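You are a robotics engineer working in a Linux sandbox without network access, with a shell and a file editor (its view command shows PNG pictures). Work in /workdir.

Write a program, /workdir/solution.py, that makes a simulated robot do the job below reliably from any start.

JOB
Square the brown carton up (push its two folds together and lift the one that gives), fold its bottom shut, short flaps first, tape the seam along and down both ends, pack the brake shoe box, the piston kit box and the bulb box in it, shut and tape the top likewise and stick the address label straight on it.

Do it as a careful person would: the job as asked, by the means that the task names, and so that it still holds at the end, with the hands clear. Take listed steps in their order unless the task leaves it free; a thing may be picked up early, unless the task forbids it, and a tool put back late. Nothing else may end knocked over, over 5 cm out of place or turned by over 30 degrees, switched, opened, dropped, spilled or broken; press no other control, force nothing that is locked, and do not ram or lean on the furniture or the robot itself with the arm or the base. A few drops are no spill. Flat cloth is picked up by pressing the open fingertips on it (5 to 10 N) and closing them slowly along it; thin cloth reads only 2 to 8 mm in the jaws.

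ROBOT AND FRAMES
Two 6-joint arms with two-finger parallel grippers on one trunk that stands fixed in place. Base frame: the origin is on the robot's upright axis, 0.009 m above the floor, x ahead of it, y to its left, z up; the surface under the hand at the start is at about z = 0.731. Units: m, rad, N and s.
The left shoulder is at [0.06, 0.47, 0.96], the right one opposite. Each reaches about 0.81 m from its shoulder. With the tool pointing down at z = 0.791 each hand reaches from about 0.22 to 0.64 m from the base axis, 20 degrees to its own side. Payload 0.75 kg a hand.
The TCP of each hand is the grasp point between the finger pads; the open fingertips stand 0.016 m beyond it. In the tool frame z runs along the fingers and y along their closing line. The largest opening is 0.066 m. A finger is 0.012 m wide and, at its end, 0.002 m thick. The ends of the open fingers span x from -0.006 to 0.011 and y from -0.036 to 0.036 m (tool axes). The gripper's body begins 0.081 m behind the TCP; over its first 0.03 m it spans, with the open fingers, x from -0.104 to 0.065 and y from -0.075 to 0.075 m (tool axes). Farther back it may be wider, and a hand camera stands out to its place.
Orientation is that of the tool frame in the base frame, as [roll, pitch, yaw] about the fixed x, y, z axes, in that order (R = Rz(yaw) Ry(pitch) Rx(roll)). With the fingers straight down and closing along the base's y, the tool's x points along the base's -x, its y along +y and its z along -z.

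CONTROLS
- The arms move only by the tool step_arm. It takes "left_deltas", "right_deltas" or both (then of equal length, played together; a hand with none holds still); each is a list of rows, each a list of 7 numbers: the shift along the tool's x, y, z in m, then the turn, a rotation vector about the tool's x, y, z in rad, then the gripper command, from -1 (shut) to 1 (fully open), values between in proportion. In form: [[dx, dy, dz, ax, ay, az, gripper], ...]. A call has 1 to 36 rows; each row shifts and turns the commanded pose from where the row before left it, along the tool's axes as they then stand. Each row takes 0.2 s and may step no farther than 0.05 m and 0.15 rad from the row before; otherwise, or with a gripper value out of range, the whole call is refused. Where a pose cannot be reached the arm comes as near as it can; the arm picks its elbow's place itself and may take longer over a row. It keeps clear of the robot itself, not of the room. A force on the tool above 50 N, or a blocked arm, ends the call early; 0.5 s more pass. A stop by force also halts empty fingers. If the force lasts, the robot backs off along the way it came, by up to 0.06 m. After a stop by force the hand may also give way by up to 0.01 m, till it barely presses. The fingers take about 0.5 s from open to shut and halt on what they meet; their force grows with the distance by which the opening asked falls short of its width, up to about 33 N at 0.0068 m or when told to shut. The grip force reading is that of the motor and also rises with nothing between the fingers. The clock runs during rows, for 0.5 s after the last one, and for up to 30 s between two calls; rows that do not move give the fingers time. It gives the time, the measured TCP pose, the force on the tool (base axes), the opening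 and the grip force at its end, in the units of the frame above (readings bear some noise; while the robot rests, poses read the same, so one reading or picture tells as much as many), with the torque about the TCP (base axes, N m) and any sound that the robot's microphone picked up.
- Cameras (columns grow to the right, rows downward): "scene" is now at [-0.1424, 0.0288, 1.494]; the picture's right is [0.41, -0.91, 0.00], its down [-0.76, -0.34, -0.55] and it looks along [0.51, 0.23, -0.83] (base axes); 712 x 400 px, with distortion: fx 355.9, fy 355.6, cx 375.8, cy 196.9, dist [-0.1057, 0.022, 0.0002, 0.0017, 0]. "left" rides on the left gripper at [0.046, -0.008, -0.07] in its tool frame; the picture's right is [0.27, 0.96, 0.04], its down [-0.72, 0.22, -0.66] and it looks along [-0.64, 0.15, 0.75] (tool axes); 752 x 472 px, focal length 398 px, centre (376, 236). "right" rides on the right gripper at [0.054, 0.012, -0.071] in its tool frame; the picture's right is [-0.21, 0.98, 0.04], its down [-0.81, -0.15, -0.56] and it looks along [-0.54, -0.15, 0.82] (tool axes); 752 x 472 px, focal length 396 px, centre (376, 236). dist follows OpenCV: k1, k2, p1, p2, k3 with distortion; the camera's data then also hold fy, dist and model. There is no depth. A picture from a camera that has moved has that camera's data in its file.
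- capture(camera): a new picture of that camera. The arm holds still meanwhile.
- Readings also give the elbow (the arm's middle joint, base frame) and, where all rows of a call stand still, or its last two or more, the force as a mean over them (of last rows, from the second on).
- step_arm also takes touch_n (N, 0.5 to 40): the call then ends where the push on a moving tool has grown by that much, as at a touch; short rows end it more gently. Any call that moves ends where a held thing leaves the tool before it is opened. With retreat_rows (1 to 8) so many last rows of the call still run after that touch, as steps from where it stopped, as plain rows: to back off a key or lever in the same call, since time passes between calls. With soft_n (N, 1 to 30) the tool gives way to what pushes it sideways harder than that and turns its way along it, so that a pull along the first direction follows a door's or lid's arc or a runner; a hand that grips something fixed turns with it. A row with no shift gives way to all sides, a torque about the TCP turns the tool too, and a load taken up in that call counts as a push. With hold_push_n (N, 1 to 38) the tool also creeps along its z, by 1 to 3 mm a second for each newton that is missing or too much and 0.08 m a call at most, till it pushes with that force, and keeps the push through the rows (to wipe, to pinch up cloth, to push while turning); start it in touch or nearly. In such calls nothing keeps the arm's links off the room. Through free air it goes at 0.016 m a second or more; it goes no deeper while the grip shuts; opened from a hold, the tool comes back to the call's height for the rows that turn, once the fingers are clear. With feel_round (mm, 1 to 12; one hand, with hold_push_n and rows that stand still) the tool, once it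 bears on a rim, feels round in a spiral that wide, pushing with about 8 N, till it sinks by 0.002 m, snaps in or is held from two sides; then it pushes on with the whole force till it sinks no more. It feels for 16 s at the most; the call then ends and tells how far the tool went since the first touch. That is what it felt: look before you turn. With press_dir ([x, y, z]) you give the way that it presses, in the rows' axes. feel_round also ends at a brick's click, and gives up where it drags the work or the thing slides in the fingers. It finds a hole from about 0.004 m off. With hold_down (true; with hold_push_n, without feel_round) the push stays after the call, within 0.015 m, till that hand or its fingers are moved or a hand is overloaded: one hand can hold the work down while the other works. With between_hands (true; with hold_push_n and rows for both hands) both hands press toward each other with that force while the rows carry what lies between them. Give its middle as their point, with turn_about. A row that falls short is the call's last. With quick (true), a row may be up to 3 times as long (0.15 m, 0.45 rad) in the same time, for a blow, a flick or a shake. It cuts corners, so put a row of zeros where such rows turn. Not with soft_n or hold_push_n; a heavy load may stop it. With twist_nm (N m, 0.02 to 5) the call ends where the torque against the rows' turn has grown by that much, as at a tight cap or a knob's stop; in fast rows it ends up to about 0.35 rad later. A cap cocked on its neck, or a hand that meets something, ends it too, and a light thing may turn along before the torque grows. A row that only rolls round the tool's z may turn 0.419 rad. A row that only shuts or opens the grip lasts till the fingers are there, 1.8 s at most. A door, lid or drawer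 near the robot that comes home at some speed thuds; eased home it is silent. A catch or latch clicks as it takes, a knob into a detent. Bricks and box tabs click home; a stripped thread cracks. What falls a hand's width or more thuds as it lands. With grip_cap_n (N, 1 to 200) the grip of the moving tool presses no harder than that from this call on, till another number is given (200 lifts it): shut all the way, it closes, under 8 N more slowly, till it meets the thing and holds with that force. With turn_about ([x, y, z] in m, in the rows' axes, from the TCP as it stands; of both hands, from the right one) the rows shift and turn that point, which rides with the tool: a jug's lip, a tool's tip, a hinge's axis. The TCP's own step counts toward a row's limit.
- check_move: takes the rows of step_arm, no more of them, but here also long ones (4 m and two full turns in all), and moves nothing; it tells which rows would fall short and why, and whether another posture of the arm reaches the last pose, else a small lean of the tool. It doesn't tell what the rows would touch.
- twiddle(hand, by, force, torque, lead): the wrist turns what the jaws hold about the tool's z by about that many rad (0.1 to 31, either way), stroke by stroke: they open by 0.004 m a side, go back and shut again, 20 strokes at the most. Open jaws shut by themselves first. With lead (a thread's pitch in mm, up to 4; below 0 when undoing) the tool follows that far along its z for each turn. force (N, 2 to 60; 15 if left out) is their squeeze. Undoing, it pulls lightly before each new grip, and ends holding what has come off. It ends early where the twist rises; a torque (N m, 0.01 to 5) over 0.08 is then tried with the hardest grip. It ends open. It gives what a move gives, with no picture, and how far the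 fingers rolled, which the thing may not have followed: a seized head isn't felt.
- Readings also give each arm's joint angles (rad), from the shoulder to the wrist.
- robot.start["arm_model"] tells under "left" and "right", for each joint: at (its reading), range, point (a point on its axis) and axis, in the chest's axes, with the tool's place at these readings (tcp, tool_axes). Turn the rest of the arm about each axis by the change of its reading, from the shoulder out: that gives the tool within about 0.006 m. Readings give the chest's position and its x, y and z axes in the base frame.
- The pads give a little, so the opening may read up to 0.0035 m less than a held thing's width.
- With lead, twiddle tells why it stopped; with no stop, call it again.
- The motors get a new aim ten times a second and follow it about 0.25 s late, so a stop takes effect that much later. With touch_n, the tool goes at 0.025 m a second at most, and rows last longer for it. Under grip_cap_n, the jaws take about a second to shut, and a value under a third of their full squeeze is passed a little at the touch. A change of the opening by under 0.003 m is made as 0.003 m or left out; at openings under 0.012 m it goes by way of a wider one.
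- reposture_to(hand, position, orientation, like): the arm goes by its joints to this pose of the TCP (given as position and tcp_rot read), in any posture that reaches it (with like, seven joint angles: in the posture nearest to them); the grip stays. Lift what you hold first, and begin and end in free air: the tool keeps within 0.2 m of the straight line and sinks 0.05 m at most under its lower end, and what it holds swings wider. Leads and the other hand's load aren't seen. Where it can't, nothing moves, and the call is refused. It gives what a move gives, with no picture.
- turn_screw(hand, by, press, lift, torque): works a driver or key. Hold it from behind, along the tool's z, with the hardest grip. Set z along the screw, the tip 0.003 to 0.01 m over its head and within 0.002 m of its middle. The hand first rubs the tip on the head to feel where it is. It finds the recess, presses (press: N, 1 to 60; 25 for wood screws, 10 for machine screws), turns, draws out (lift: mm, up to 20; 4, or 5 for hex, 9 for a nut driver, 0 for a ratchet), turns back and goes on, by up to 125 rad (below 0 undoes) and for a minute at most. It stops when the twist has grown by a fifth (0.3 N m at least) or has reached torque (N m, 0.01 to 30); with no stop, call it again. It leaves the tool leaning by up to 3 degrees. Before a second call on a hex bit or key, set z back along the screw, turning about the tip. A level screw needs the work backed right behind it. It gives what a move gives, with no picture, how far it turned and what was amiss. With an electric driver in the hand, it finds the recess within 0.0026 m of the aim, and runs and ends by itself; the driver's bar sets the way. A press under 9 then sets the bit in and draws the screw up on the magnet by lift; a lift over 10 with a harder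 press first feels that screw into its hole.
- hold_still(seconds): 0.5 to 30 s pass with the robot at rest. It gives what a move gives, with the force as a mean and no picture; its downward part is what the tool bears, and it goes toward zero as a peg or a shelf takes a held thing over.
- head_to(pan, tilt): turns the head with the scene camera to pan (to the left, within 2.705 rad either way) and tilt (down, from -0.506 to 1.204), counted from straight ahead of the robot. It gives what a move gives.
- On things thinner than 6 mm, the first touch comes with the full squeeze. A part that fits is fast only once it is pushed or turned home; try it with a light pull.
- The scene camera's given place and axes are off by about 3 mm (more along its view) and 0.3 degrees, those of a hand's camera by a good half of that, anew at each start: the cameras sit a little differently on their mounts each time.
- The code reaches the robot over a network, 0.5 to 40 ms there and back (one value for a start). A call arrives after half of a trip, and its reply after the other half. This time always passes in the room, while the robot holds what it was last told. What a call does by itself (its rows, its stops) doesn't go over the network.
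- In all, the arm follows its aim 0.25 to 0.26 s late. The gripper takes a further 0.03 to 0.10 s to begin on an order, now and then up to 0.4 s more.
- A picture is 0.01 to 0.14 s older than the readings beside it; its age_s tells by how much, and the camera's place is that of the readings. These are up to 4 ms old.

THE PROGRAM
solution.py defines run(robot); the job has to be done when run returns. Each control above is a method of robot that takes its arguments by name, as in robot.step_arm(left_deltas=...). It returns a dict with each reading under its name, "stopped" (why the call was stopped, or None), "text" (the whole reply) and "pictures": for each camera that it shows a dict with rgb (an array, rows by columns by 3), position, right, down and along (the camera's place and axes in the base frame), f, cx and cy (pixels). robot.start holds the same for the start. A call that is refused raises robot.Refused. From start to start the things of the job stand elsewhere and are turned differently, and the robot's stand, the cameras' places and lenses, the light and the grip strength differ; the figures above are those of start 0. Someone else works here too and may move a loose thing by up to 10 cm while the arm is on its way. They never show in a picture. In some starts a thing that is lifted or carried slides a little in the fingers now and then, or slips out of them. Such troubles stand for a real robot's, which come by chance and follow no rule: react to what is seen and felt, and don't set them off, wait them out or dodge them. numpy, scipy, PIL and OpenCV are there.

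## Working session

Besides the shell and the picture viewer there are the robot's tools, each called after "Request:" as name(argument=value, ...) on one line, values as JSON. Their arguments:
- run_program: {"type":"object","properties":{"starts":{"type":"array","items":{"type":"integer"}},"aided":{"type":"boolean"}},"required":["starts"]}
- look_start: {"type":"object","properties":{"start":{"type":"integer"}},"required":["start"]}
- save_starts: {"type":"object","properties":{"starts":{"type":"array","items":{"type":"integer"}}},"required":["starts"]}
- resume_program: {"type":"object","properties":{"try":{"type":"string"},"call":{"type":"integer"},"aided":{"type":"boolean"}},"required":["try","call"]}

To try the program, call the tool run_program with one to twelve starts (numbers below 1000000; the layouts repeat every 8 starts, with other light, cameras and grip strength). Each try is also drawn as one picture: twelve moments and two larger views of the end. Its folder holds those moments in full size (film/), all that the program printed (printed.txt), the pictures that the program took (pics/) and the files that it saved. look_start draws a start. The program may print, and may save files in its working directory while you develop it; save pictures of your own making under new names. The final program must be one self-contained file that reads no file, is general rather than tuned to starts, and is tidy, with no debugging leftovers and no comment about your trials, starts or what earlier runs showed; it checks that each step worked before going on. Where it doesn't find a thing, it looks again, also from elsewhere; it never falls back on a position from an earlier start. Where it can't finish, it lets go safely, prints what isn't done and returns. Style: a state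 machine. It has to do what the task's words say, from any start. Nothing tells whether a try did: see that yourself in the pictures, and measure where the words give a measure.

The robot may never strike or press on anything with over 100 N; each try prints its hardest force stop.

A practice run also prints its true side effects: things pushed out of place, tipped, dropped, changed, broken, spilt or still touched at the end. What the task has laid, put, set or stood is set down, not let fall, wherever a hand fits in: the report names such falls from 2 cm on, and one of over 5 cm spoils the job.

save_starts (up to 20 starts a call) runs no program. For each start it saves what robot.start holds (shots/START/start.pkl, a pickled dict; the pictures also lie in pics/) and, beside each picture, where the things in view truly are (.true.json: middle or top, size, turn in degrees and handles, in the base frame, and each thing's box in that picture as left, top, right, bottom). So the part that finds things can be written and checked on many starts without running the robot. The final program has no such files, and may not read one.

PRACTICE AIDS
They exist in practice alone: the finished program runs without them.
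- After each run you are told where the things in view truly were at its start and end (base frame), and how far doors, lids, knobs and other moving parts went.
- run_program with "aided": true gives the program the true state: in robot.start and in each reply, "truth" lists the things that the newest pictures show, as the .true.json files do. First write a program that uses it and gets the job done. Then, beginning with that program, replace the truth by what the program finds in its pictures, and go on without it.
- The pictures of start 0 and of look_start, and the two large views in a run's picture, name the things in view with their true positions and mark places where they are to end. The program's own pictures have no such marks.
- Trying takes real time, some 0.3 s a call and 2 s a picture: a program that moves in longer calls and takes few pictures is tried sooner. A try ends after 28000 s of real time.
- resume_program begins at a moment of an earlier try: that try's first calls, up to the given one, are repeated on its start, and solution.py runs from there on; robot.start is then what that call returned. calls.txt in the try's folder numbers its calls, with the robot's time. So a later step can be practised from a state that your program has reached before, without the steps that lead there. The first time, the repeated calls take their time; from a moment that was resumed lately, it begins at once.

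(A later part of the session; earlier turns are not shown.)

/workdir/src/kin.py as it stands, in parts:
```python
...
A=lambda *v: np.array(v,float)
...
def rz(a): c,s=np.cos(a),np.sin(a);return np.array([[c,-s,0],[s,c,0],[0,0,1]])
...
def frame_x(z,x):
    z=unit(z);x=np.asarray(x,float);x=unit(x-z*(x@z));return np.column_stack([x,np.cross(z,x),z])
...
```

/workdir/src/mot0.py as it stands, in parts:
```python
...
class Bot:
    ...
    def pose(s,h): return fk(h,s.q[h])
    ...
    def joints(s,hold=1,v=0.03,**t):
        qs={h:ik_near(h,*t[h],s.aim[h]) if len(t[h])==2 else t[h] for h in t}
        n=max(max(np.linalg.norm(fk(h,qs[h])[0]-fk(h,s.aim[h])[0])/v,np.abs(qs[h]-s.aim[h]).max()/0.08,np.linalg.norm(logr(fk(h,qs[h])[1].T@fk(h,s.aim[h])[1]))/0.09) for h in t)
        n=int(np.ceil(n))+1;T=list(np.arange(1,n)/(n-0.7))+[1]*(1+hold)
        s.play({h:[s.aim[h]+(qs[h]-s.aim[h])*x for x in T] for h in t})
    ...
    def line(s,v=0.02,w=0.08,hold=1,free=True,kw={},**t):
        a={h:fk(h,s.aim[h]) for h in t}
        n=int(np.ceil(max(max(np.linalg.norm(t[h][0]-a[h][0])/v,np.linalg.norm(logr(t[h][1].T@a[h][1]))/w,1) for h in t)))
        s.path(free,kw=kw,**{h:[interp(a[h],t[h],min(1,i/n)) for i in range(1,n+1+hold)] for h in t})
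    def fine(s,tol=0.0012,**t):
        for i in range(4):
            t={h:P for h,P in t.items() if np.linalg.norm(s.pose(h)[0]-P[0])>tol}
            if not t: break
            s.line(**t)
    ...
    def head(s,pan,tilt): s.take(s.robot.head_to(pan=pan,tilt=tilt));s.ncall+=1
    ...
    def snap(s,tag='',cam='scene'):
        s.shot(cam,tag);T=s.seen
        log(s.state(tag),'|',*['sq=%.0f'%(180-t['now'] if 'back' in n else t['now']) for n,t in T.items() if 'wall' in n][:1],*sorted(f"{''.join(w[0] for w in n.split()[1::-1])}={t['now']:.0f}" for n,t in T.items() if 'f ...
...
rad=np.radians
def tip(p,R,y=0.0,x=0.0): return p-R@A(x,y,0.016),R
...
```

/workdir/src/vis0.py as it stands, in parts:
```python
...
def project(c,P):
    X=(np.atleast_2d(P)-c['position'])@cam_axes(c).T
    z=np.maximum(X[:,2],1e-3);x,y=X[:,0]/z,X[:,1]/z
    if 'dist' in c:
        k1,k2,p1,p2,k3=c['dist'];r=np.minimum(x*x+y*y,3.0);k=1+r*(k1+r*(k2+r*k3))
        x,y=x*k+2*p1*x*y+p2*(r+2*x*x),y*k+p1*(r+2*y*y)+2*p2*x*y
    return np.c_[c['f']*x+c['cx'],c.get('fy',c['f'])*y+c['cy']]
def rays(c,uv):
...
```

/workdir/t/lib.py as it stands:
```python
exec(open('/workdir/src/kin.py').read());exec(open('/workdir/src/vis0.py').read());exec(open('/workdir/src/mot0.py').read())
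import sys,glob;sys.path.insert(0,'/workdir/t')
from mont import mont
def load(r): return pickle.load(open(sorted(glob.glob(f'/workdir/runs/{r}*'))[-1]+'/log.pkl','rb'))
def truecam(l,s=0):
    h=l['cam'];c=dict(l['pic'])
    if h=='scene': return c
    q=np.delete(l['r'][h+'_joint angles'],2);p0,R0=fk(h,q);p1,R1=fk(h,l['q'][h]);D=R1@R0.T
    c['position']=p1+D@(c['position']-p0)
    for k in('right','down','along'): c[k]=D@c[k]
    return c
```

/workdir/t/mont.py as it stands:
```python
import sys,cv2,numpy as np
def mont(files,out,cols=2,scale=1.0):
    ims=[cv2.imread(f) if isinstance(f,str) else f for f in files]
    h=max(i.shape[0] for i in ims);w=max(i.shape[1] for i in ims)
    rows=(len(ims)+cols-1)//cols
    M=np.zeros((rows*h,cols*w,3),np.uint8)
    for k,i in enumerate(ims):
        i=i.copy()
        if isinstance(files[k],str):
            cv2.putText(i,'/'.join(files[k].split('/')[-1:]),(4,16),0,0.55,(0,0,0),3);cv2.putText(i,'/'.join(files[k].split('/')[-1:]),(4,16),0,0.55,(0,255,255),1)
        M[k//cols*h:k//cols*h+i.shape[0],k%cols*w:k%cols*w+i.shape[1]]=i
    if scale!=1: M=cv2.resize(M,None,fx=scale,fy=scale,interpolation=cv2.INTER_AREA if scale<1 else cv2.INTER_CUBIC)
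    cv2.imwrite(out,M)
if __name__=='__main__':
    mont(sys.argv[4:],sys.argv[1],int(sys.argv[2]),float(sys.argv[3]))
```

View /workdir/t/a.png

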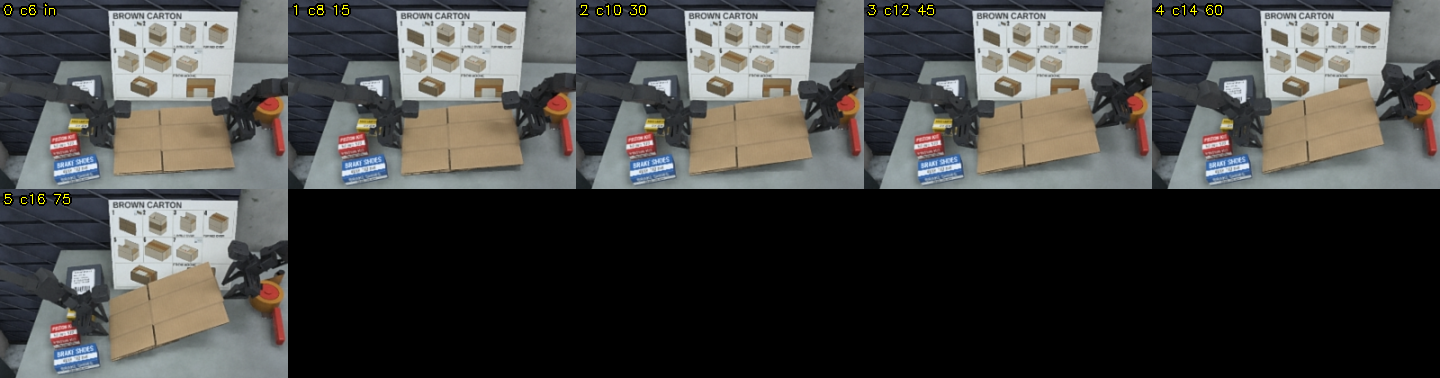

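```bash
cd /workdir; python3 - <<'E'
exec(open('t/lib.py').read())
L=load('007')
def toolcam(l):
    h=l['cam'];c=dict(l['pic']);p=A(*l['r'][h+'_position']);R=Rot.from_euler('xyz',l['r'][h+'_tcp_rot']).as_matrix()
    c['position']=R.T@(c['position']-p)
    for k in('right','down','along'): c[k]=R.T@c[k]
    return c
ims=[]
for l in (L[3],L[7]):
    c=toolcam(l);im=cv2.resize((255*(c['rgb'][...,::-1]/255.)**0.6).astype(np.uint8),None,fx=1,fy=1)
    for y in(-.033,.033):
        P=[(x,y,z) for x,z in[(-.006-.3*.05,-.034),(-.006,.016),(.006,.016),(.006+.3*.05,-.034)]]
        cv2.polylines(im,[project(c,np.array(P)).round().astype(np.int32)],False,(0,255,0),1)
    ims.append(im)
mont(ims,'t/a.png',2)
c=toolcam(L[1])
for uv,y in[((261,211),-.033),((274,241),-.033),((215,471),-.033),((95,395),-.033),((521,165),.033),((521,202),.033),((647,471),.033),((704,280),.033)]:
    d=rays(c,uv)[0];print(uv,((c['position']+d*(y-c['position'][1])/d[1])*1000).round(1))
E
```

```text
(261, 211) [  8.3 -33.   18.9]
(274, 241) [ -1.6 -33.   18.9]
(215, 471) [-12.6 -33.  -37.6]
(95, 395) [ 18.2 -33.  -42.7]
(521, 165) [11.9 33.  12.6]
(521, 202) [ 1.9 33.  13.1]
(647, 471) [ -1.9  33.  -46.1]
(704, 280) [ 28.4  33.  -45.5]
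```

View /workdir/t/a.png

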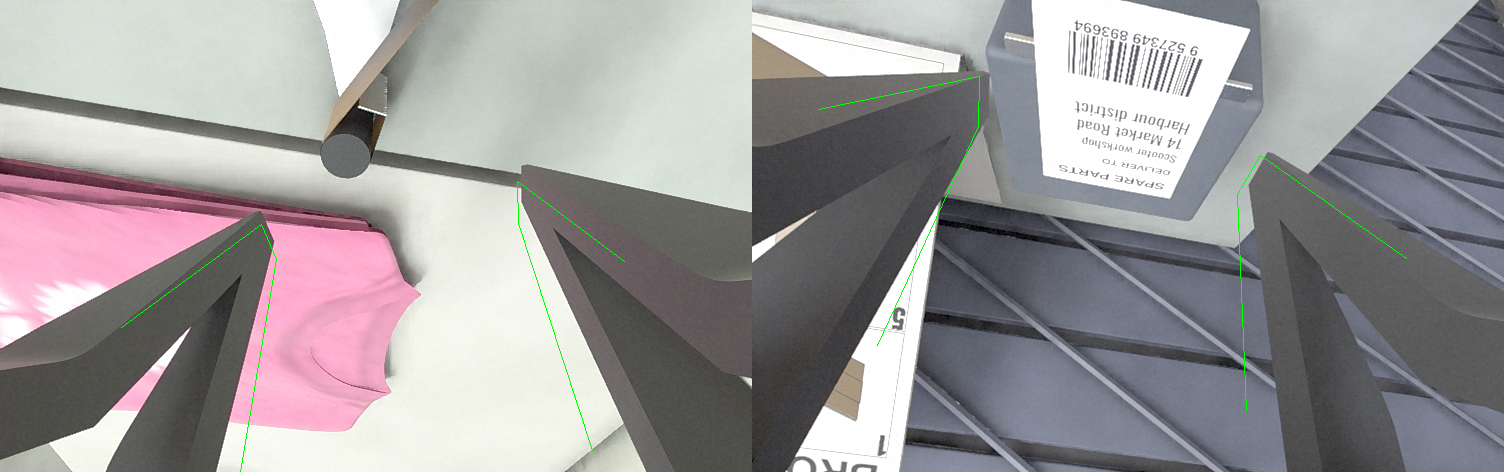

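```bash
cd /workdir && ls && ls runs exp src t && wc -l src/* exp/* t/*.py && cat src/kin.py
```

```text
__pycache__
exp
mk
pics
runs
shots
solution.py
src
start0
t
exp:
e1.py
e2.py
e3.py
e4.py
e5.py
e5b.py
e5c.py
e6.py

runs:
002_start0
003_start0
003_start3
004_start0
004_start3
005_start3
006_start3
007_start0
008_start3
009_start3
010_start3
011_start3
012_start3
013_start3

src:
kin.py
mot0.py
vis0.py

t:
a.png
b.png
cal1.py
cal2.py
dry.py
lib.py
mont.py
v.py
   40 src/kin.py
   87 src/mot0.py
   65 src/vis0.py
   40 exp/e1.py
   33 exp/e2.py
   25 exp/e3.py
   25 exp/e4.py
   18 exp/e5.py
   11 exp/e5b.py
   22 exp/e5c.py
   22 exp/e6.py
   35 t/cal1.py
   21 t/cal2.py
   30 t/dry.py
   11 t/lib.py
   15 t/mont.py
   23 t/v.py
  523 total
import numpy as np, cv2, pickle, time
from scipy.spatial.transform import Rotation as Rot
np.set_printoptions(precision=4,suppress=True,linewidth=200)
A=lambda *v: np.array(v,float)
SH={'left':A(0.06,0.47,0.96),'right':A(0.06,-0.47,0.96)}
SG={'left':-1.0,'right':1.0}
L1,L2,L3,OFF=0.30586,0.3,0.19974,0.196
QLO=A(-3.054,-1.815,0.035,-3.054,-1.8326,-3.054);QHI=A(3.054,1.2217,3.1067,3.054,2.199,3.054)
def unit(v): 
    v=np.asarray(v,float);return v/np.linalg.norm(v)
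def rx(a): c,s=np.cos(a),np.sin(a);return np.array([[1,0,0],[0,c,-s],[0,s,c]])
def ry(a): c,s=np.cos(a),np.sin(a);return np.array([[c,0,s],[0,1,0],[-s,0,c]])
def rz(a): c,s=np.cos(a),np.sin(a);return np.array([[c,-s,0],[s,c,0],[0,0,1]])
def rv(v): return Rot.from_rotvec(v).as_matrix()
def logr(R): return Rot.from_matrix(R).as_rotvec()
def fk(h,q,full=False):
    s=SG[h];B=rz(s*q[0])
    e=SH[h]+B@A(np.sin(q[1]+OFF),0,np.cos(q[1]+OFF))*L1
    F=B@ry(q[1]+q[2]);w=e+F[:,2]*L2
    R=F@rz(s*q[3])@ry(q[4])@rz(s*q[5]);p=w+R[:,2]*L3
    return (p,R,e,w) if full else (p,R)
def ik(h,p,R,flip=False):
    s=SG[h];w=p-R[:,2]*L3-SH[h]
    hd=np.arctan2(w[1],w[0]);r=np.hypot(w[0],w[1]);d=np.linalg.norm(w)
    c=(d*d-L1*L1-L2*L2)/(2*L1*L2)
    if abs(c)>1: return None
    b=np.arccos(c);a=np.arctan2(r,w[2])-np.arctan2(L2*np.sin(b),L1+L2*np.cos(b))
    M=(rz(hd)@ry(a+b)).T@R
    t=np.arccos(np.clip(M[2,2],-1,1));u=np.arctan2(M[1,2],M[0,2]);v=np.arctan2(M[2,1],-M[2,0])
    if flip: t=-t;u-=np.copysign(np.pi,u);v-=np.copysign(np.pi,v)
    return A(s*hd,a-OFF,b+OFF,s*u,t,s*v)
def frame(z,y):
    z=unit(z);y=np.asarray(y,float);y=unit(y-z*(y@z));return np.column_stack([np.cross(y,z),y,z])
def frame_x(z,x):
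    z=unit(z);x=np.asarray(x,float);x=unit(x-z*(x@z));return np.column_stack([x,np.cross(z,x),z])
DOWN=frame([0,0,-1],[0,1,0])
def jac(h,q):
    s=SG[h];p,R,e,w=fk(h,q,True);B=rz(s*q[0]);F=B@ry(q[1]+q[2]);G=F@rz(s*q[3])
    ax=[A(0,0,s),B[:,1],B[:,1],s*F[:,2],G[:,1],s*R[:,2]];pt=[SH[h],SH[h],e,w,w,w]
    return np.array([np.r_[np.cross(a,p-o),a] for a,o in zip(ax,pt)]).T
```

```bash
cd /workdir && cat src/mot0.py src/vis0.py
```

```text
DEAD=A(0.0025,0.015,0.007,0.003,0.004,0.003)
DEVOFF={0:[[0.32,0,-0.45,-0.54,1.11,-2.83],[-1.31,-0.1,-0.1,3.11,0.6,-1.52]],3:[[0.56,-0.14,0.57,-0.97,-1.76,-2.38],[0.9,-0.33,0.94,-0.86,-3.14,3.08]]}
Z=A(0,0,1)
def log(*a):
    with open('log.txt','a') as f: print(*a,file=f)
def ik_near(h,p,R,q0):
    best=None
    for f in (False,True):
        q=ik(h,p,R,f)
        if q is None: raise ValueError(f'out of reach {h} {p}')
        c=np.abs(q-q0).sum()+20*(np.maximum(QLO-q,0)+np.maximum(q-QHI,0)).sum()
        if best is None or c<best[0]: best=(c,q)
    return best[1]
def interp(a,b,t): return a[0]+(b[0]-a[0])*t,a[1]@rv(logr(a[1].T@b[1])*t)
class Bot:
    def __init__(s,robot,off):
        s.off={h:np.radians(o) for h,o in zip(SH,off)}
        s.robot=robot;s.take(robot.start);s.lead={h:np.zeros(6) for h in SH};s.g={h:1.0 if s.r[h+'_gripper_width']>0.06 else -1.0 for h in SH};s.log=[];s.ncall=0
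        s.aim={h:s.q[h].copy() for h in SH};s.T={};s.goal={}
    def take(s,r):
        s.r=r;s.q={h:np.delete(r[h+'_joint angles'],2)+s.off[h] for h in SH}
    def pose(s,h): return fk(h,s.q[h])
    def play(s,paths,free=True,grips=None,**kw):
        rows={}
        for h,Q in paths.items():
            lead=s.lead[h];prev=s.aim[h];P=fk(h,prev+lead-s.off[h]);out=[]
            for i,q in enumerate(Q):
                d=q-prev;prev=q
                lead=np.clip(lead+d*DEAD/0.001,-DEAD,DEAD)
                N=fk(h,q+lead-s.off[h])
                if grips and h in grips: s.g[h]=grips[h][i]
                out.append([*map(float,P[1].T@(N[0]-P[0])),*map(float,logr(P[1].T@N[1])),float(s.g[h])]);P=N
            rows[h]=out;s.lead[h]=lead;s.aim[h]=q;s.goal[h]=fk(h,q)[0]
        n=len(out)
        for i in range(0,n,36):
            s.take(s.robot.step_arm(**{h+'_deltas':rows[h][i:i+36] for h in rows},**kw));s.ncall+=1
            if s.r['stopped']: log('STOP',s.r['stopped']);break
        ex=[l for l in s.r['text'].split('\n') if not any(k in l for k in('time_s','_position','tcp_rot','_force','mean force','torque:','gripper_w','joint angles','elbow:','chest','head pan','joints allow','stops so','stopped in'))]
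        if ex: log('   note',ex)
        for h in rows:
            if free or s.r['stopped']: s.aim[h]=s.q[h].copy()
            if s.r['stopped']: s.lead[h]=np.zeros(6)
    def joints(s,hold=1,v=0.03,**t):
        qs={h:ik_near(h,*t[h],s.aim[h]) if len(t[h])==2 else t[h] for h in t}
        n=max(max(np.linalg.norm(fk(h,qs[h])[0]-fk(h,s.aim[h])[0])/v,np.abs(qs[h]-s.aim[h]).max()/0.08,np.linalg.norm(logr(fk(h,qs[h])[1].T@fk(h,s.aim[h])[1]))/0.09) for h in t)
        n=int(np.ceil(n))+1;T=list(np.arange(1,n)/(n-0.7))+[1]*(1+hold)
        s.play({h:[s.aim[h]+(qs[h]-s.aim[h])*x for x in T] for h in t})
    def path(s,free=True,grips=None,kw={},**t):
        Q={}
        for h,P in t.items():
            q=s.aim[h];Q[h]=[]
            for p,R in P: q=ik_near(h,p,R,q);Q[h].append(q)
        s.play(Q,free,grips,**kw)
    def line(s,v=0.02,w=0.08,hold=1,free=True,kw={},**t):
        a={h:fk(h,s.aim[h]) for h in t}
        n=int(np.ceil(max(max(np.linalg.norm(t[h][0]-a[h][0])/v,np.linalg.norm(logr(t[h][1].T@a[h][1]))/w,1) for h in t)))
        s.path(free,kw=kw,**{h:[interp(a[h],t[h],min(1,i/n)) for i in range(1,n+1+hold)] for h in t})
    def fine(s,tol=0.0012,**t):
        for i in range(4):
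            t={h:P for h,P in t.items() if np.linalg.norm(s.pose(h)[0]-P[0])>tol}
            if not t: break
            s.line(**t)
    def grip(s,n=4,kw={},**g):
        s.g.update(g);s.play({h:[s.aim[h]]*n for h in g},False,**kw)
    def head(s,pan,tilt): s.take(s.robot.head_to(pan=pan,tilt=tilt));s.ncall+=1
    def state(s,tag=''):
        I=lambda v:','.join(str(int(round(x))) for x in v)
        return ' '.join([str(s.ncall),tag]+[f"{h[0]}({I(s.pose(h)[0]*1000)}) e({I((s.pose(h)[0]-s.goal[h])*1000)}) F({I(s.r[h+'_force'])}) w{s.r[h+'_gripper_width']*1000:.0f}" for h in SH if h in s.goal])
    def shot(s,cam,tag=''):
        c=s.robot.capture(camera=cam);p=c['pictures'][cam];s.ncall+=1
        s.log.append(dict(cam=cam,tag=tag,pic=p,q=dict(s.q),r={k:v for k,v in s.r.items() if k!='pictures'},truth=c.get('truth'),n=s.ncall))
        s.seen={t['name'].replace('brown carton ',''):t for t in c.get('truth') or []};s.T.update(s.seen)
        return p
    def snap(s,tag='',cam='scene'):
        s.shot(cam,tag);T=s.seen
        log(s.state(tag),'|',*['sq=%.0f'%(180-t['now'] if 'back' in n else t['now']) for n,t in T.items() if 'wall' in n][:1],*sorted(f"{''.join(w[0] for w in n.split()[1::-1])}={t['now']:.0f}" for n,t in T.items() if 'flap' in n and abs(t['now'])>1),*[f"{n[:3]}{T[n]['centre']}{T[n]['yaw']:.0f}/{T[n]['tilt']}".replace(' ','') for n in WATCH if n in T]);s.goal={}
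    def save(s): pickle.dump(s.log,open('log.pkl','wb'))
PARK={'left':(A(0.35,0.45,1.08),DOWN),'right':(A(0.3,-0.55,1.08),DOWN)}
def run(robot):
    import traceback
    b=Bot(robot,DEVOFF[START])
    try: main(b)
    except Exception: print(traceback.format_exc()[-600:])
    b.save()
rad=np.radians
def tip(p,R,y=0.0,x=0.0): return p-R@A(x,y,0.016),R
WATCH=['brown carton']
def cam_axes(c): return np.array([c['right'],c['down'],c['along']])
def project(c,P):
    X=(np.atleast_2d(P)-c['position'])@cam_axes(c).T
    z=np.maximum(X[:,2],1e-3);x,y=X[:,0]/z,X[:,1]/z
    if 'dist' in c:
        k1,k2,p1,p2,k3=c['dist'];r=np.minimum(x*x+y*y,3.0);k=1+r*(k1+r*(k2+r*k3))
        x,y=x*k+2*p1*x*y+p2*(r+2*x*x),y*k+p1*(r+2*y*y)+2*p2*x*y
    return np.c_[c['f']*x+c['cx'],c.get('fy',c['f'])*y+c['cy']]
def rays(c,uv):
    uv=np.atleast_2d(uv).astype(float)
    x0,y0=(uv[:,0]-c['cx'])/c['f'],(uv[:,1]-c['cy'])/c.get('fy',c['f']);x,y=x0,y0
    if 'dist' in c:
        k1,k2,p1,p2,k3=c['dist']
        for _ in range(12):
            r=x*x+y*y;k=1+r*(k1+r*(k2+r*k3))
    return np.c_[x,y,np.ones(len(x))]@cam_axes(c)
def on_plane(c,uv,z):
    d=rays(c,uv);return c['position']+d*((z-c['position'][2])/d[:,2])[:,None]
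from scipy.optimize import least_squares
from scipy.ndimage import map_coordinates
CUBE=np.array([[a,b,c] for a in(-1,1) for b in(-1,1) for c in(-1,1)],float)
def slab(o,R,lo,hi):
    lo,hi=np.array(lo,float),np.array(hi,float)
    return o+((lo+hi)/2+CUBE*(hi-lo)/2)@R.T
def outline(cam,parts,step=4.0):
    """samples on the outline of a union of convex parts: vertex pairs, weights, outward normals"""
    hulls=[];I=[];J=[];T=[];N=[];U=[];K=[];base=0
    for k,V in enumerate(parts):
        if ((V-cam['position'])@cam['along']).min()<0.01: base+=len(V);continue
        uv=project(cam,V);ix=cv2.convexHull(uv.astype(np.float32),returnPoints=False).ravel()
        a,b=uv[ix],uv[np.roll(ix,-1)];d=b-a;L=np.linalg.norm(d,axis=1)+1e-9;n=np.c_[d[:,1],-d[:,0]]/L[:,None]
        n*=np.sign(((a+b)/2-uv.mean(0))[L.argmax()]@n[L.argmax()])
        hulls.append((n[L>1e-3],(n*a).sum(1)[L>1e-3]))
        for e in np.nonzero(L>1.5)[0]:
            m=int(min(80,max(1,L[e]/step)));t=(np.arange(m)+.5)/m
            I.append(np.full(m,base+ix[e]));J.append(np.full(m,base+ix[(e+1)%len(ix)]));T.append(t);N.append(np.tile(n[e],(m,1)))
        base+=len(V)
    if not I: return None
    I,J,T,N=map(np.concatenate,(I,J,T,N));V=np.vstack(parts);U=project(cam,V[I]+(V[J]-V[I])*T[:,None])
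    H,W=cam['rgb'].shape[:2];ok=(U[:,0]>3)&(U[:,0]<W-4)&(U[:,1]>3)&(U[:,1]<H-4)
    for off in (0.4,2.5):
        for n,c in hulls: ok&=((U+N*off)@n.T-c).max(1)>0
    return I[ok],J[ok],T[ok],N[ok],U[ok]
def seek(img,blind,U,N,reach,contrast):
    s=np.arange(-reach-3,reach+3.01,0.5);P=U[:,None]+N[:,None]*s[None,:,None]
    xy=[P[...,1]-0.5,P[...,0]-0.5]
    v=map_coordinates(img,xy,order=1,mode='nearest');b=map_coordinates(blind,xy,order=0,cval=1)
    g=sum(v[:,6-k:len(s)-6-k]-v[:,6+k:len(s)-6+k] for k in (1,2,3,4))/4
    hid=sum(b[:,6+k:len(s)-6+k] for k in range(-6,7))>0
    d=s[6:-6];sc=np.where(hid,0,np.minimum(g,contrast*3)+0.2*g)*(1-0.4*(d/reach)**2)
    k=np.clip(sc.argmax(1),1,len(d)-2);r=np.arange(len(U))
    for _ in range(4): k=np.clip(k+(g[r,k+1]>g[r,k]).astype(int)-(g[r,k-1]>g[r,k]),1,len(d)-2)
    a,m,c=g[r,k-1],g[r,k],g[r,k+1]
    return d[k]+0.25*np.clip((a-c)/np.minimum(a-2*m+c,-1e-9),-1,1),(m>contrast)&~hid[r,k]
CL,CW,CH,TH,FL=0.22,0.15,0.101,0.004,0.075
def carton_parts(o,R,sq,bot=(0,0,0,0),top=(0,0,0,0),g=(0.1265,0.1215,0.002,0.003)):
    """o: middle of front wall's inner face; R: x toward the right wall, y inward, z to the top. order front,right,back,left"""
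    w=A(np.cos(sq),np.sin(sq),0)*CW;a=A(-CL/2,0,0);b=-a;C=[a,b,b+w,a+w];out=[]
    for i in range(4):
        p,q=C[i],C[(i+1)%4];n=np.linalg.norm(q-p);x=(q-p)/n;M=R@np.column_stack([x,A(-x[1],x[0],0),A(0,0,1)]);p=o+R@p
        hh=CH/2-TH*(i%2);out.append(slab(p,M,(0,-TH,-hh),(n,0,hh)))
        for s,ang in((-1,bot[i]),(1,top[i])):
            out.append(slab(p+M[:,2]*s*hh-M[:,1]*TH/2,M@rx(-s*ang),(g[2+i%2],-TH/2,0),(n-g[2+i%2],TH/2,s*(g[i%2]-hh))))
    return out
```

```bash
cd /workdir && cat exp/e5c.py; cat t/dry.py t/v.py t/lib.py; cat mk
```

```text
START=3
def main(b):
    o=A(0.428,0.043,0.7327);u=rz(rad(-86.8))[:,0];v=np.cross(Z,u)
    b.head(0,0.95)
    def L(tilt,z=0.003,d=0.0):
        R=frame_x(u*np.sin(tilt)-Z*np.cos(tilt),-u);return tip(o-u*(0.107+d)+Z*z,R,x=-0.006)
    def Rr(th,d=0,z=0,t=rad(17)):
        R=frame_x(-u*np.sin(t)-Z*np.cos(t),u);e=u*np.cos(th)+Z*np.sin(th);n=u*np.sin(th)-Z*np.cos(th)
        return tip(o+u*(0.11+d)+Z*(z+0.004-0.003)+e*0.146+n*0.002,R,x=-0.006)
    b.g['left']=b.g['right']=0.6;t=rad(17);t0=rad(2)
    b.joints(left=L(t,0.06,0.012),right=Rr(t0,0.012,0.05))
    b.line(left=L(t,0.017,0.012),right=Rr(t0,0.012,0.012),v=0.01)
    b.line(left=L(t,0.0045,0.012),right=Rr(t0,0.012,0.003),v=0.005);o=o-u*0.008
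    b.line(right=Rr(t0,-0.035,0.006),v=0.005,free=False);b.snap('in')
    a=2
    for t in (15,30,45,60,75,90):
        ths=np.linspace(a,t,7)[1:];a=t
        k={} if t<=45 else dict(left=[L(rad(np.interp(th,[45,90],[17,46])),np.interp(th,[45,90],[0.005,0.04]),np.interp(th,[45,70,90],[0,-0.003,0.007])) for th in ths])
        b.path(False,right=[Rr(rad(th),np.interp(th,[10,30,45],[-0.035,-0.01,-0.004]),np.interp(th,[2,10,45],[0.006,0.006,-0.005]),rad(np.interp(th,[10,60],[17,42]))) for th in ths],**k);b.snap(str(t))
    b.line(right=Rr(rad(90),0.03,-0.01,rad(42)),v=0.005);b.snap('rel')
    b.line(right=Rr(rad(90),0.08,-0.03,rad(42)),v=0.005);b.snap('rel')
    b.grip(30,left=0.6);b.snap('wait')
# offline kinematic dry run of solution.py: dry.py START | dry.py run_dir shot_index
import sys,os,json,pickle,glob
ns={};exec(compile(open('/workdir/solution.py').read(),'/workdir/solution.py','exec'),ns);exec(open('/workdir/src/kin.py').read())
class Mock:
    class Refused(Exception): pass
    def __init__(s,a):
        if len(a)==1:
            s.start=pickle.load(open(f'/workdir/shots/{a[0]}/start.pkl','rb'))
            s.truth=[t for f in glob.glob(f'/workdir/shots/{a[0]}/pics/*.true.json') for t in json.load(open(f))['things']]
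        else:
            run=sorted(glob.glob('/workdir/runs/'+a[0]+'*'))[-1];l=pickle.load(open(run+'/log.pkl','rb'))[int(a[1])]
            s.start=dict(l['r']);s.truth=l['truth'];s.start['pictures']=pickle.load(open('/workdir/shots/0/start.pkl','rb'))['pictures']
        s.start['truth']=s.truth;s.q={h:np.delete(s.start[h+'_joint angles'],2) for h in SH};s.g={h:s.start[h+'_gripper_width'] for h in SH};s.n=0
    def rep(s):
        r=dict(s.start);s.n+=1;r['stopped']=None
        for h in SH: r[h+'_joint angles']=list(np.insert(s.q[h],2,0));r[h+'_gripper_width']=s.g[h]
        return r
    def step_arm(s,**k):
        for h in SH:
            p,R=fk(h,s.q[h]);rows=k.get(h+'_deltas',[]);assert len(rows)<=36
            for i,r in enumerate(rows):
                if np.linalg.norm(r[:3])>0.05 or np.linalg.norm(r[3:6])>0.15: print('call',s.n+1,h,'row too long',i,np.round(r,3))
                p=p+R@r[:3];R=R@rv(r[3:6]);q=min((ik(h,p,R,f) for f in(0,1)),key=lambda q:np.abs(q-s.q[h]).sum())
                if (q<QLO).any() or (q>QHI).any() or np.abs(q-s.q[h]).max()>0.35: print('call',s.n+1,h,'limit/jump',i,q)
                s.q[h]=q;s.g[h]=0.033*(r[6]+1)
        return s.rep()
    def __getattr__(s,n): return lambda **k:s.rep()
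os.makedirs('/tmp/dry',exist_ok=True);os.chdir('/tmp/dry')
if os.path.exists('log.txt'): os.remove('log.txt')
m=Mock(sys.argv[1:]);ns['run'](m);print('dry done',m.n)
# view shots of the newest (or given) run: v.py [run] sel crop scale cols
import sys,glob,pickle,os,cv2,numpy as np,argparse
sys.path.insert(0,'/workdir/t')
from mont import mont
ap=argparse.ArgumentParser();ap.add_argument('-r');ap.add_argument('-i');ap.add_argument('-c');ap.add_argument('-s',type=float,default=1);ap.add_argument('-n',type=int,default=3);ap.add_argument('-l',action='store_true');ap.add_argument('-cam')
a=ap.parse_args()
run=sorted(glob.glob('/workdir/runs/*'+(a.r or '')+'*'),key=os.path.getmtime)[-1]
if a.l and os.path.exists(run+'/log.txt'): print(open(run+'/log.txt').read())
L=list(enumerate(pickle.load(open(run+'/log.pkl','rb'))))
if a.cam: L=[l for l in L if l[1]['cam'] in a.cam]
if a.i: L=eval(f'L[{a.i}]') if ':' in a.i else [L[int(i)] for i in a.i.split(',')]
ims=[];size=None
for k,l in L:
    im=l['pic']['rgb'];im=(cv2.imdecode(im,1) if im.ndim==1 else im)[...,::-1].copy()
    if a.c:
        x,y,w,h=map(int,a.c.split(','))
        if l['cam']=='scene': im=im[y:y+h,x:x+w]
        size=(int(w*a.s),int(h*a.s))
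    s=a.s if size is None else min(size[0]/im.shape[1],size[1]/im.shape[0])
    im=cv2.resize(im,None,fx=s,fy=s,interpolation=cv2.INTER_CUBIC if s>1 else cv2.INTER_AREA)
    for c,t in(((0,0,0),3),((0,255,255),1)): cv2.putText(im,f"{k} c{l.get('n')} {l['tag']}",(3,14),0,0.45,c,t)
    ims.append(im)
mont(ims,'/workdir/t/a.png',a.n)
exec(open('/workdir/src/kin.py').read());exec(open('/workdir/src/vis0.py').read());exec(open('/workdir/src/mot0.py').read())
import sys,glob;sys.path.insert(0,'/workdir/t')
from mont import mont
def load(r): return pickle.load(open(sorted(glob.glob(f'/workdir/runs/{r}*'))[-1]+'/log.pkl','rb'))
def truecam(l,s=0):
    h=l['cam'];c=dict(l['pic'])
    if h=='scene': return c
    q=np.delete(l['r'][h+'_joint angles'],2);p0,R0=fk(h,q);p1,R1=fk(h,l['q'][h]);D=R1@R0.T
    c['position']=p1+D@(c['position']-p0)
    for k in('right','down','along'): c[k]=D@c[k]
    return c
#!/bin/bash
cd /workdir; cat src/kin.py src/vis0.py src/mot0.py "$@" > solution.py; python3 -m py_compile solution.py
```

```bash
cd /workdir && cat exp/e6.py; cat exp/e5b.py; cat runs/012_start3/log.txt; cat runs/013_start3/log.txt; ls start0/pics
```

```text
START=3
def main(b):
    robot=b.robot;D=[]
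    b.joints(right=(A(0.3,-0.2,0.85),DOWN),left=(A(0.4,0.15,0.95),rx(-0.5)@DOWN),hold=3)
    qc={h:b.q[h]-b.off[h]+b.lead[h] for h in SH}
    def step(tag,**t):
        rows={}
        for h,q in t.items():
            P=fk(h,qc[h]);N=fk(h,q);qc[h]=q
            rows[h+'_deltas']=[[*map(float,P[1].T@(N[0]-P[0])),*map(float,logr(P[1].T@N[1])),1]]+[[0,0,0,0,0,0,1]]*3
        r=robot.step_arm(**rows);D.append((tag,dict(qc),{k:v for k,v in r.items() if k not in('pictures','truth')}));return r
    seq=[1]*9+[-1]*14+[1]*10
    for j,d in ((1,0.005),(2,0.004)):
        for s in seq: step(j,right=qc['right']+np.eye(6)[j]*d*s,left=qc['left']+np.eye(6)[{1:0,2:4}[j]]*0.002*s)
    for i in range(3):
        p,R=fk('right',qc['right']);step('d',right=ik('right',p-Z*0.029,R))
    for i in range(30):
        p,R=fk('right',qc['right']);r=step('p',right=ik('right',p-Z*0.002,R))
        if r['right_force'][2]>25: break
    for i in range(16):
        p,R=fk('right',qc['right']);r=step('u',right=ik('right',p+Z*0.002,R))
    pickle.dump(D,open('d.pkl','wb'))
START=3
def main(b):
    u=rz(rad(-86.8))[:,0];b.g['left']=b.g['right']=0.6
    p,R=b.pose('right');b.lead['right']=A(1,1,-1,0,-1,0)*DEAD
    for i in range(10):
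        p=p-u*0.004+Z*0.0006
        b.line(right=(p,R),v=0.004,free=False);b.goal['left']=b.pose('left')[0];b.snap('in')
        if np.linalg.norm(b.r['right_force'])>40 or b.T['left wall']['now']>4: break
    for i in range(5):
        p=p+Z*0.008
        b.line(right=(p,R),v=0.004,free=False);b.snap('up')
2 in l(422,171,752) e(0,0,0) F(-10,9,11) w54 r(447,-210,752) e(1,-3,0) F(-9,-23,6) w53 | sq=2 bro[0.428,0.056,0.735]-87/0
4 in l(423,172,751) e(0,0,0) F(-11,9,11) w54 r(447,-209,752) e(1,-7,-1) F(-9,-25,6) w53 | sq=2 bro[0.429,0.056,0.735]-87/0
6 in l(423,173,751) e(0,0,0) F(-9,11,12) w54 r(449,-208,752) e(3,-10,-1) F(-10,-28,6) w53 | sq=2 bro[0.429,0.057,0.735]-87/0
8 in l(424,174,751) e(0,0,0) F(-9,10,14) w54 r(450,-207,752) e(4,-13,-1) F(-11,-31,9) w54 | sq=2 bro[0.43,0.058,0.735]-87/0
10 in l(424,174,751) e(0,0,0) F(-11,12,14) w54 r(450,-206,751) e(5,-16,-3) F(-13,-33,10) w54 | sq=2 bro[0.43,0.059,0.735]-86/0
12 in l(425,175,751) e(0,0,0) F(-10,13,14) w54 r(453,-206,752) e(7,-20,-3) F(-13,-35,8) w54 | sq=2 bro[0.431,0.059,0.735]-86/0
14 in l(425,175,751) e(0,0,0) F(-10,13,15) w54 r(455,-205,752) e(9,-23,-3) F(-13,-37,9) w54 | sq=2 bro[0.432,0.06,0.735]-86/0
16 up r(454,-205,752) e(9,-23,-11) F(9,-25,-5) w53 | sq=2 bro[0.432,0.06,0.735]-86/0
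18 up r(453,-205,757) e(7,-23,-14) F(5,-27,-6) w53 | sq=4 bro[0.431,0.06,0.735]-86/0
20 up r(452,-204,766) e(7,-21,-13) F(1,-28,-5) w53 | sq=8 bro[0.431,0.06,0.735]-86/0
22 up r(452,-203,776) e(7,-21,-11) F(1,-28,-4) w53 | sq=12 bro[0.431,0.06,0.735]-86/0
24 up r(452,-200,787) e(7,-18,-8) F(3,-26,-2) w53 | sq=16 bro[0.431,0.06,0.735]-86/0
6 in l(424,175,751) e(3,3,0) F(-10,10,11) w53 r(447,-206,752) e(7,-26,-4) F(-11,-27,7) w53 | sq=2 bro[0.429,0.059,0.735]-86/0
8 15 r(445,-206,775) e(4,-23,-12) F(11,-11,-5) w53 | sq=2 bro[0.429,0.059,0.742]-87/4
10 30 r(445,-202,808) e(4,-13,-8) F(9,-7,-4) w53 | sq=2 bro[0.429,0.06,0.752]-87/9
12 45 r(449,-197,831) e(9,-24,-9) F(5,-19,1) w53 | sq=2 bro[0.43,0.063,0.759]-86/13
14 60 l(427,188,751) e(6,20,-10) F(6,17,-2) w54 r(457,-183,855) e(19,-38,-7) F(-9,-38,10) w53 | sq=2 bro[0.435,0.075,0.768]-85/17
STOP stopped in row 6 (right hand): the arm was blocked (hand on something outside); the commanded pose is now the measured one
16 75 l(429,197,752) e(8,26,-18) F(-2,4,3) w53 r(481,-173,875) e(45,-64,-2) F(4,3,0) w53 | sq=2 bro[0.444,0.083,0.772]-82/20
000_left.json
000_left.png
000_right.json
000_right.png
000_scene.json
000_scene.png
```

View /workdir/start0/pics/000_scene.png

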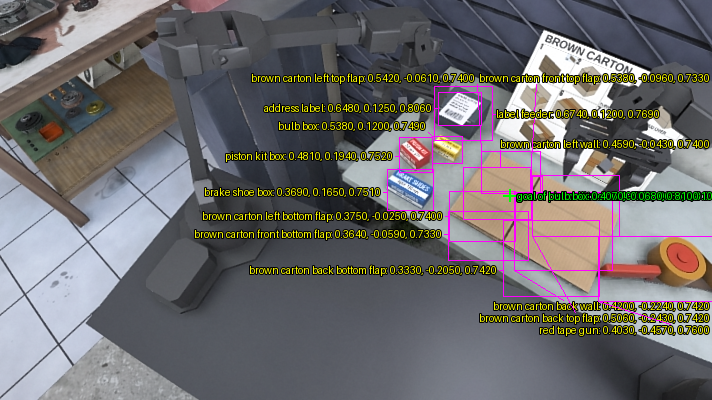

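```bash
cd /workdir && cat > exp/e7.py <<'E'
START=3
def main(b):
    b.head(0,0.95);b.g['left']=b.g['right']=0.6;zt=0.7327
    o=A(0.428,0.043,zt);u=rz(rad(-86.8))[:,0]
    def L(z,d,t=rad(20)): return tip(o-u*(0.11+d)+Z*z,frame_x(u*np.sin(t)-Z*np.cos(t),-u),x=-0.004)
    def Rr(z,d,t=rad(25)): return tip(o+u*(0.26+d)+Z*z,frame_x(-u*np.sin(t)-Z*np.cos(t),u),x=-0.002)
    b.joints(left=L(0.06,0.01),right=Rr(0.06,0.012))
    for z in (0.007,0.009,0.011,0.013):
        b.line(left=L(0.02,0.008),right=Rr(0.025,0.008),v=0.01)
        b.line(left=L(0.004,0.006),right=Rr(z,0.006),v=0.005);b.fine(right=Rr(z,0.006));b.snap('at %g'%z)
        dz=0
        for d in (-0.004,-0.012,-0.018,-0.024,-0.03):
            b.line(right=Rr(z+dz,d),v=0.005,free=False);dz+=0.7*(Rr(z,d)[0]-b.pose('right')[0])[2]
        b.goal['left']=b.pose('left')[0];b.goal['right']=Rr(z,d)[0];b.snap('in')
        b.line(right=Rr(z+dz+0.03,d),v=0.005,free=False);b.snap('up')
        b.line(right=Rr(z+dz,d),v=0.005,free=False)
        b.line(right=Rr(z+dz,0.005),v=0.005);b.line(left=L(0.02,0.012),right=Rr(0.025,0.008),v=0.01);b.snap('rel')
        T=b.T['brown carton'];o=A(*T['centre'][:2],zt);u=rz(rad(T['yaw']))[:,0]
E
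./mk exp/e7.py; python3 t/dry.py 3
```

```text
dry done 79
```

Request:
run_program(starts=[3], aided=true)

```text
start 3: the program ran to its end; ended at 82 s after 70 calls; force stops 0; side effects: the hand isn't clear of pa carton; picture: runs/014_start3/film.png
truly, at the start (base frame, m): brown carton middle [0.428, 0.043, 0.735], turned -87.0 degrees; brake shoe box middle [0.302, 0.265, 0.755], turned -77.0 degrees; brown carton inside top [0.383, 0.041, 0.811], turned -87.0 degrees; piston kit box middle [0.388, 0.317, 0.757], turned -77.0 degrees; bulb box middle [0.465, 0.276, 0.753], turned -92.0 degrees; address label middle [0.573, 0.283, 0.808], turned -82.0 degrees; label feeder middle [0.598, 0.287, 0.77], turned -82.0 degrees; brown carton left bottom flap middle [0.341, 0.074, 0.741], turned to 0.0 degrees (shut 90.0, open 0.0); brown carton front bottom flap middle [0.339, 0.038, 0.735], turned to 0.0 degrees (shut 90.0, open 0.0); brown carton back bottom flap middle [0.348, -0.111, 0.744], turned to 0.0 degrees (shut 90.0, open 0.0); brown carton left wall middle [0.426, 0.078, 0.741], turned to 2.0 degrees (shut 90.0, open 0.0); brown carton back wall middle [0.436, -0.106, 0.744], turned to 178.0 degrees (shut 90.0, open 0.0); brown carton left top flap middle [0.511, 0.083, 0.741], turned to 0.0 degrees (shut 90.0, open 0.0); brown carton front top flap middle [0.517, 0.048, 0.735], turned to 0.0 degrees (shut 90.0, open 0.0); brown carton back top flap middle [0.525, -0.101, 0.744], turned to 0.0 degrees (shut 90.0, open 0.0)
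truly, at the end (base frame, m): brown carton middle [0.431, 0.08, 0.735], turned -87.0 degrees; brake shoe box middle [0.302, 0.265, 0.755], turned -77.0 degrees; brown carton inside top [0.386, 0.078, 0.811], turned -87.0 degrees; piston kit box middle [0.388, 0.317, 0.757], turned -77.0 degrees; bulb box middle [0.465, 0.276, 0.753], turned -92.0 degrees; address label middle [0.573, 0.283, 0.808], turned -82.0 degrees; brown carton left wall middle [0.429, 0.115, 0.741], turned to 2.0 degrees (shut 90.0, open 0.0); brown carton right wall middle [0.44, -0.105, 0.737], turned to 2.0 degrees (shut 90.0, open 0.0); brown carton left bottom flap middle [0.344, 0.111, 0.741], turned to -0.0 degrees (shut 90.0, open 0.0); brown carton left top flap middle [0.514, 0.119, 0.741], turned to 0.0 degrees (shut 90.0, open 0.0); brown carton right bottom flap middle [0.355, -0.109, 0.737], turned to 0.3 degrees (shut 90.0, open 0.0); brown carton back wall middle [0.438, -0.07, 0.744], turned to 178.0 degrees (shut 90.0, open 0.0); brown carton right top flap middle [0.525, -0.1, 0.737], turned to -0.0 degrees (shut 90.0, open 0.0); brown carton front bottom flap middle [0.342, 0.075, 0.735], turned to 0.4 degrees (shut 90.0, open 0.0); brown carton front top flap middle [0.519, 0.085, 0.735], turned to 0.0 degrees (shut 90.0, open 0.0); brown carton back bottom flap middle [0.35, -0.074, 0.744], turned to 0.0 degrees (shut 90.0, open 0.0)
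truly, parts that move: brown carton left bottom flap turns from 90 (shut) to 0 (open) degrees: 0 at the start, 0 to 0 on the way, -0 at the end; brown carton front bottom flap turns from 90 (shut) to 0 (open) degrees: 0 at the start, 0 to 0.4 on the way, 0.4 at the end; brown carton back bottom flap turns from 90 (shut) to 0 (open) degrees: 0 at the start, 0 to 0 on the way, 0 at the end; brown carton left wall turns from 90 (shut) to 0 (open) degrees: 2 at the start, 2 to 9.6 on the way, 2 at the end; brown carton back wall turns from 90 (shut) to 0 (open) degrees: 178 at the start, 170.4 to 178 on the way, 178 at the end; brown carton left top flap turns from 90 (shut) to 0 (open) degrees: 0 at the start, 0 to 0 on the way, 0 at the end; brown carton front top flap turns from 90 (shut) to 0 (open) degrees: 0 at the start, 0 to 0 on the way, 0 at the end; brown carton back top flap turns from 90 (shut) to 0 (open) degrees: 0 at the start, 0 to 0 on the way, 0 at the end
```

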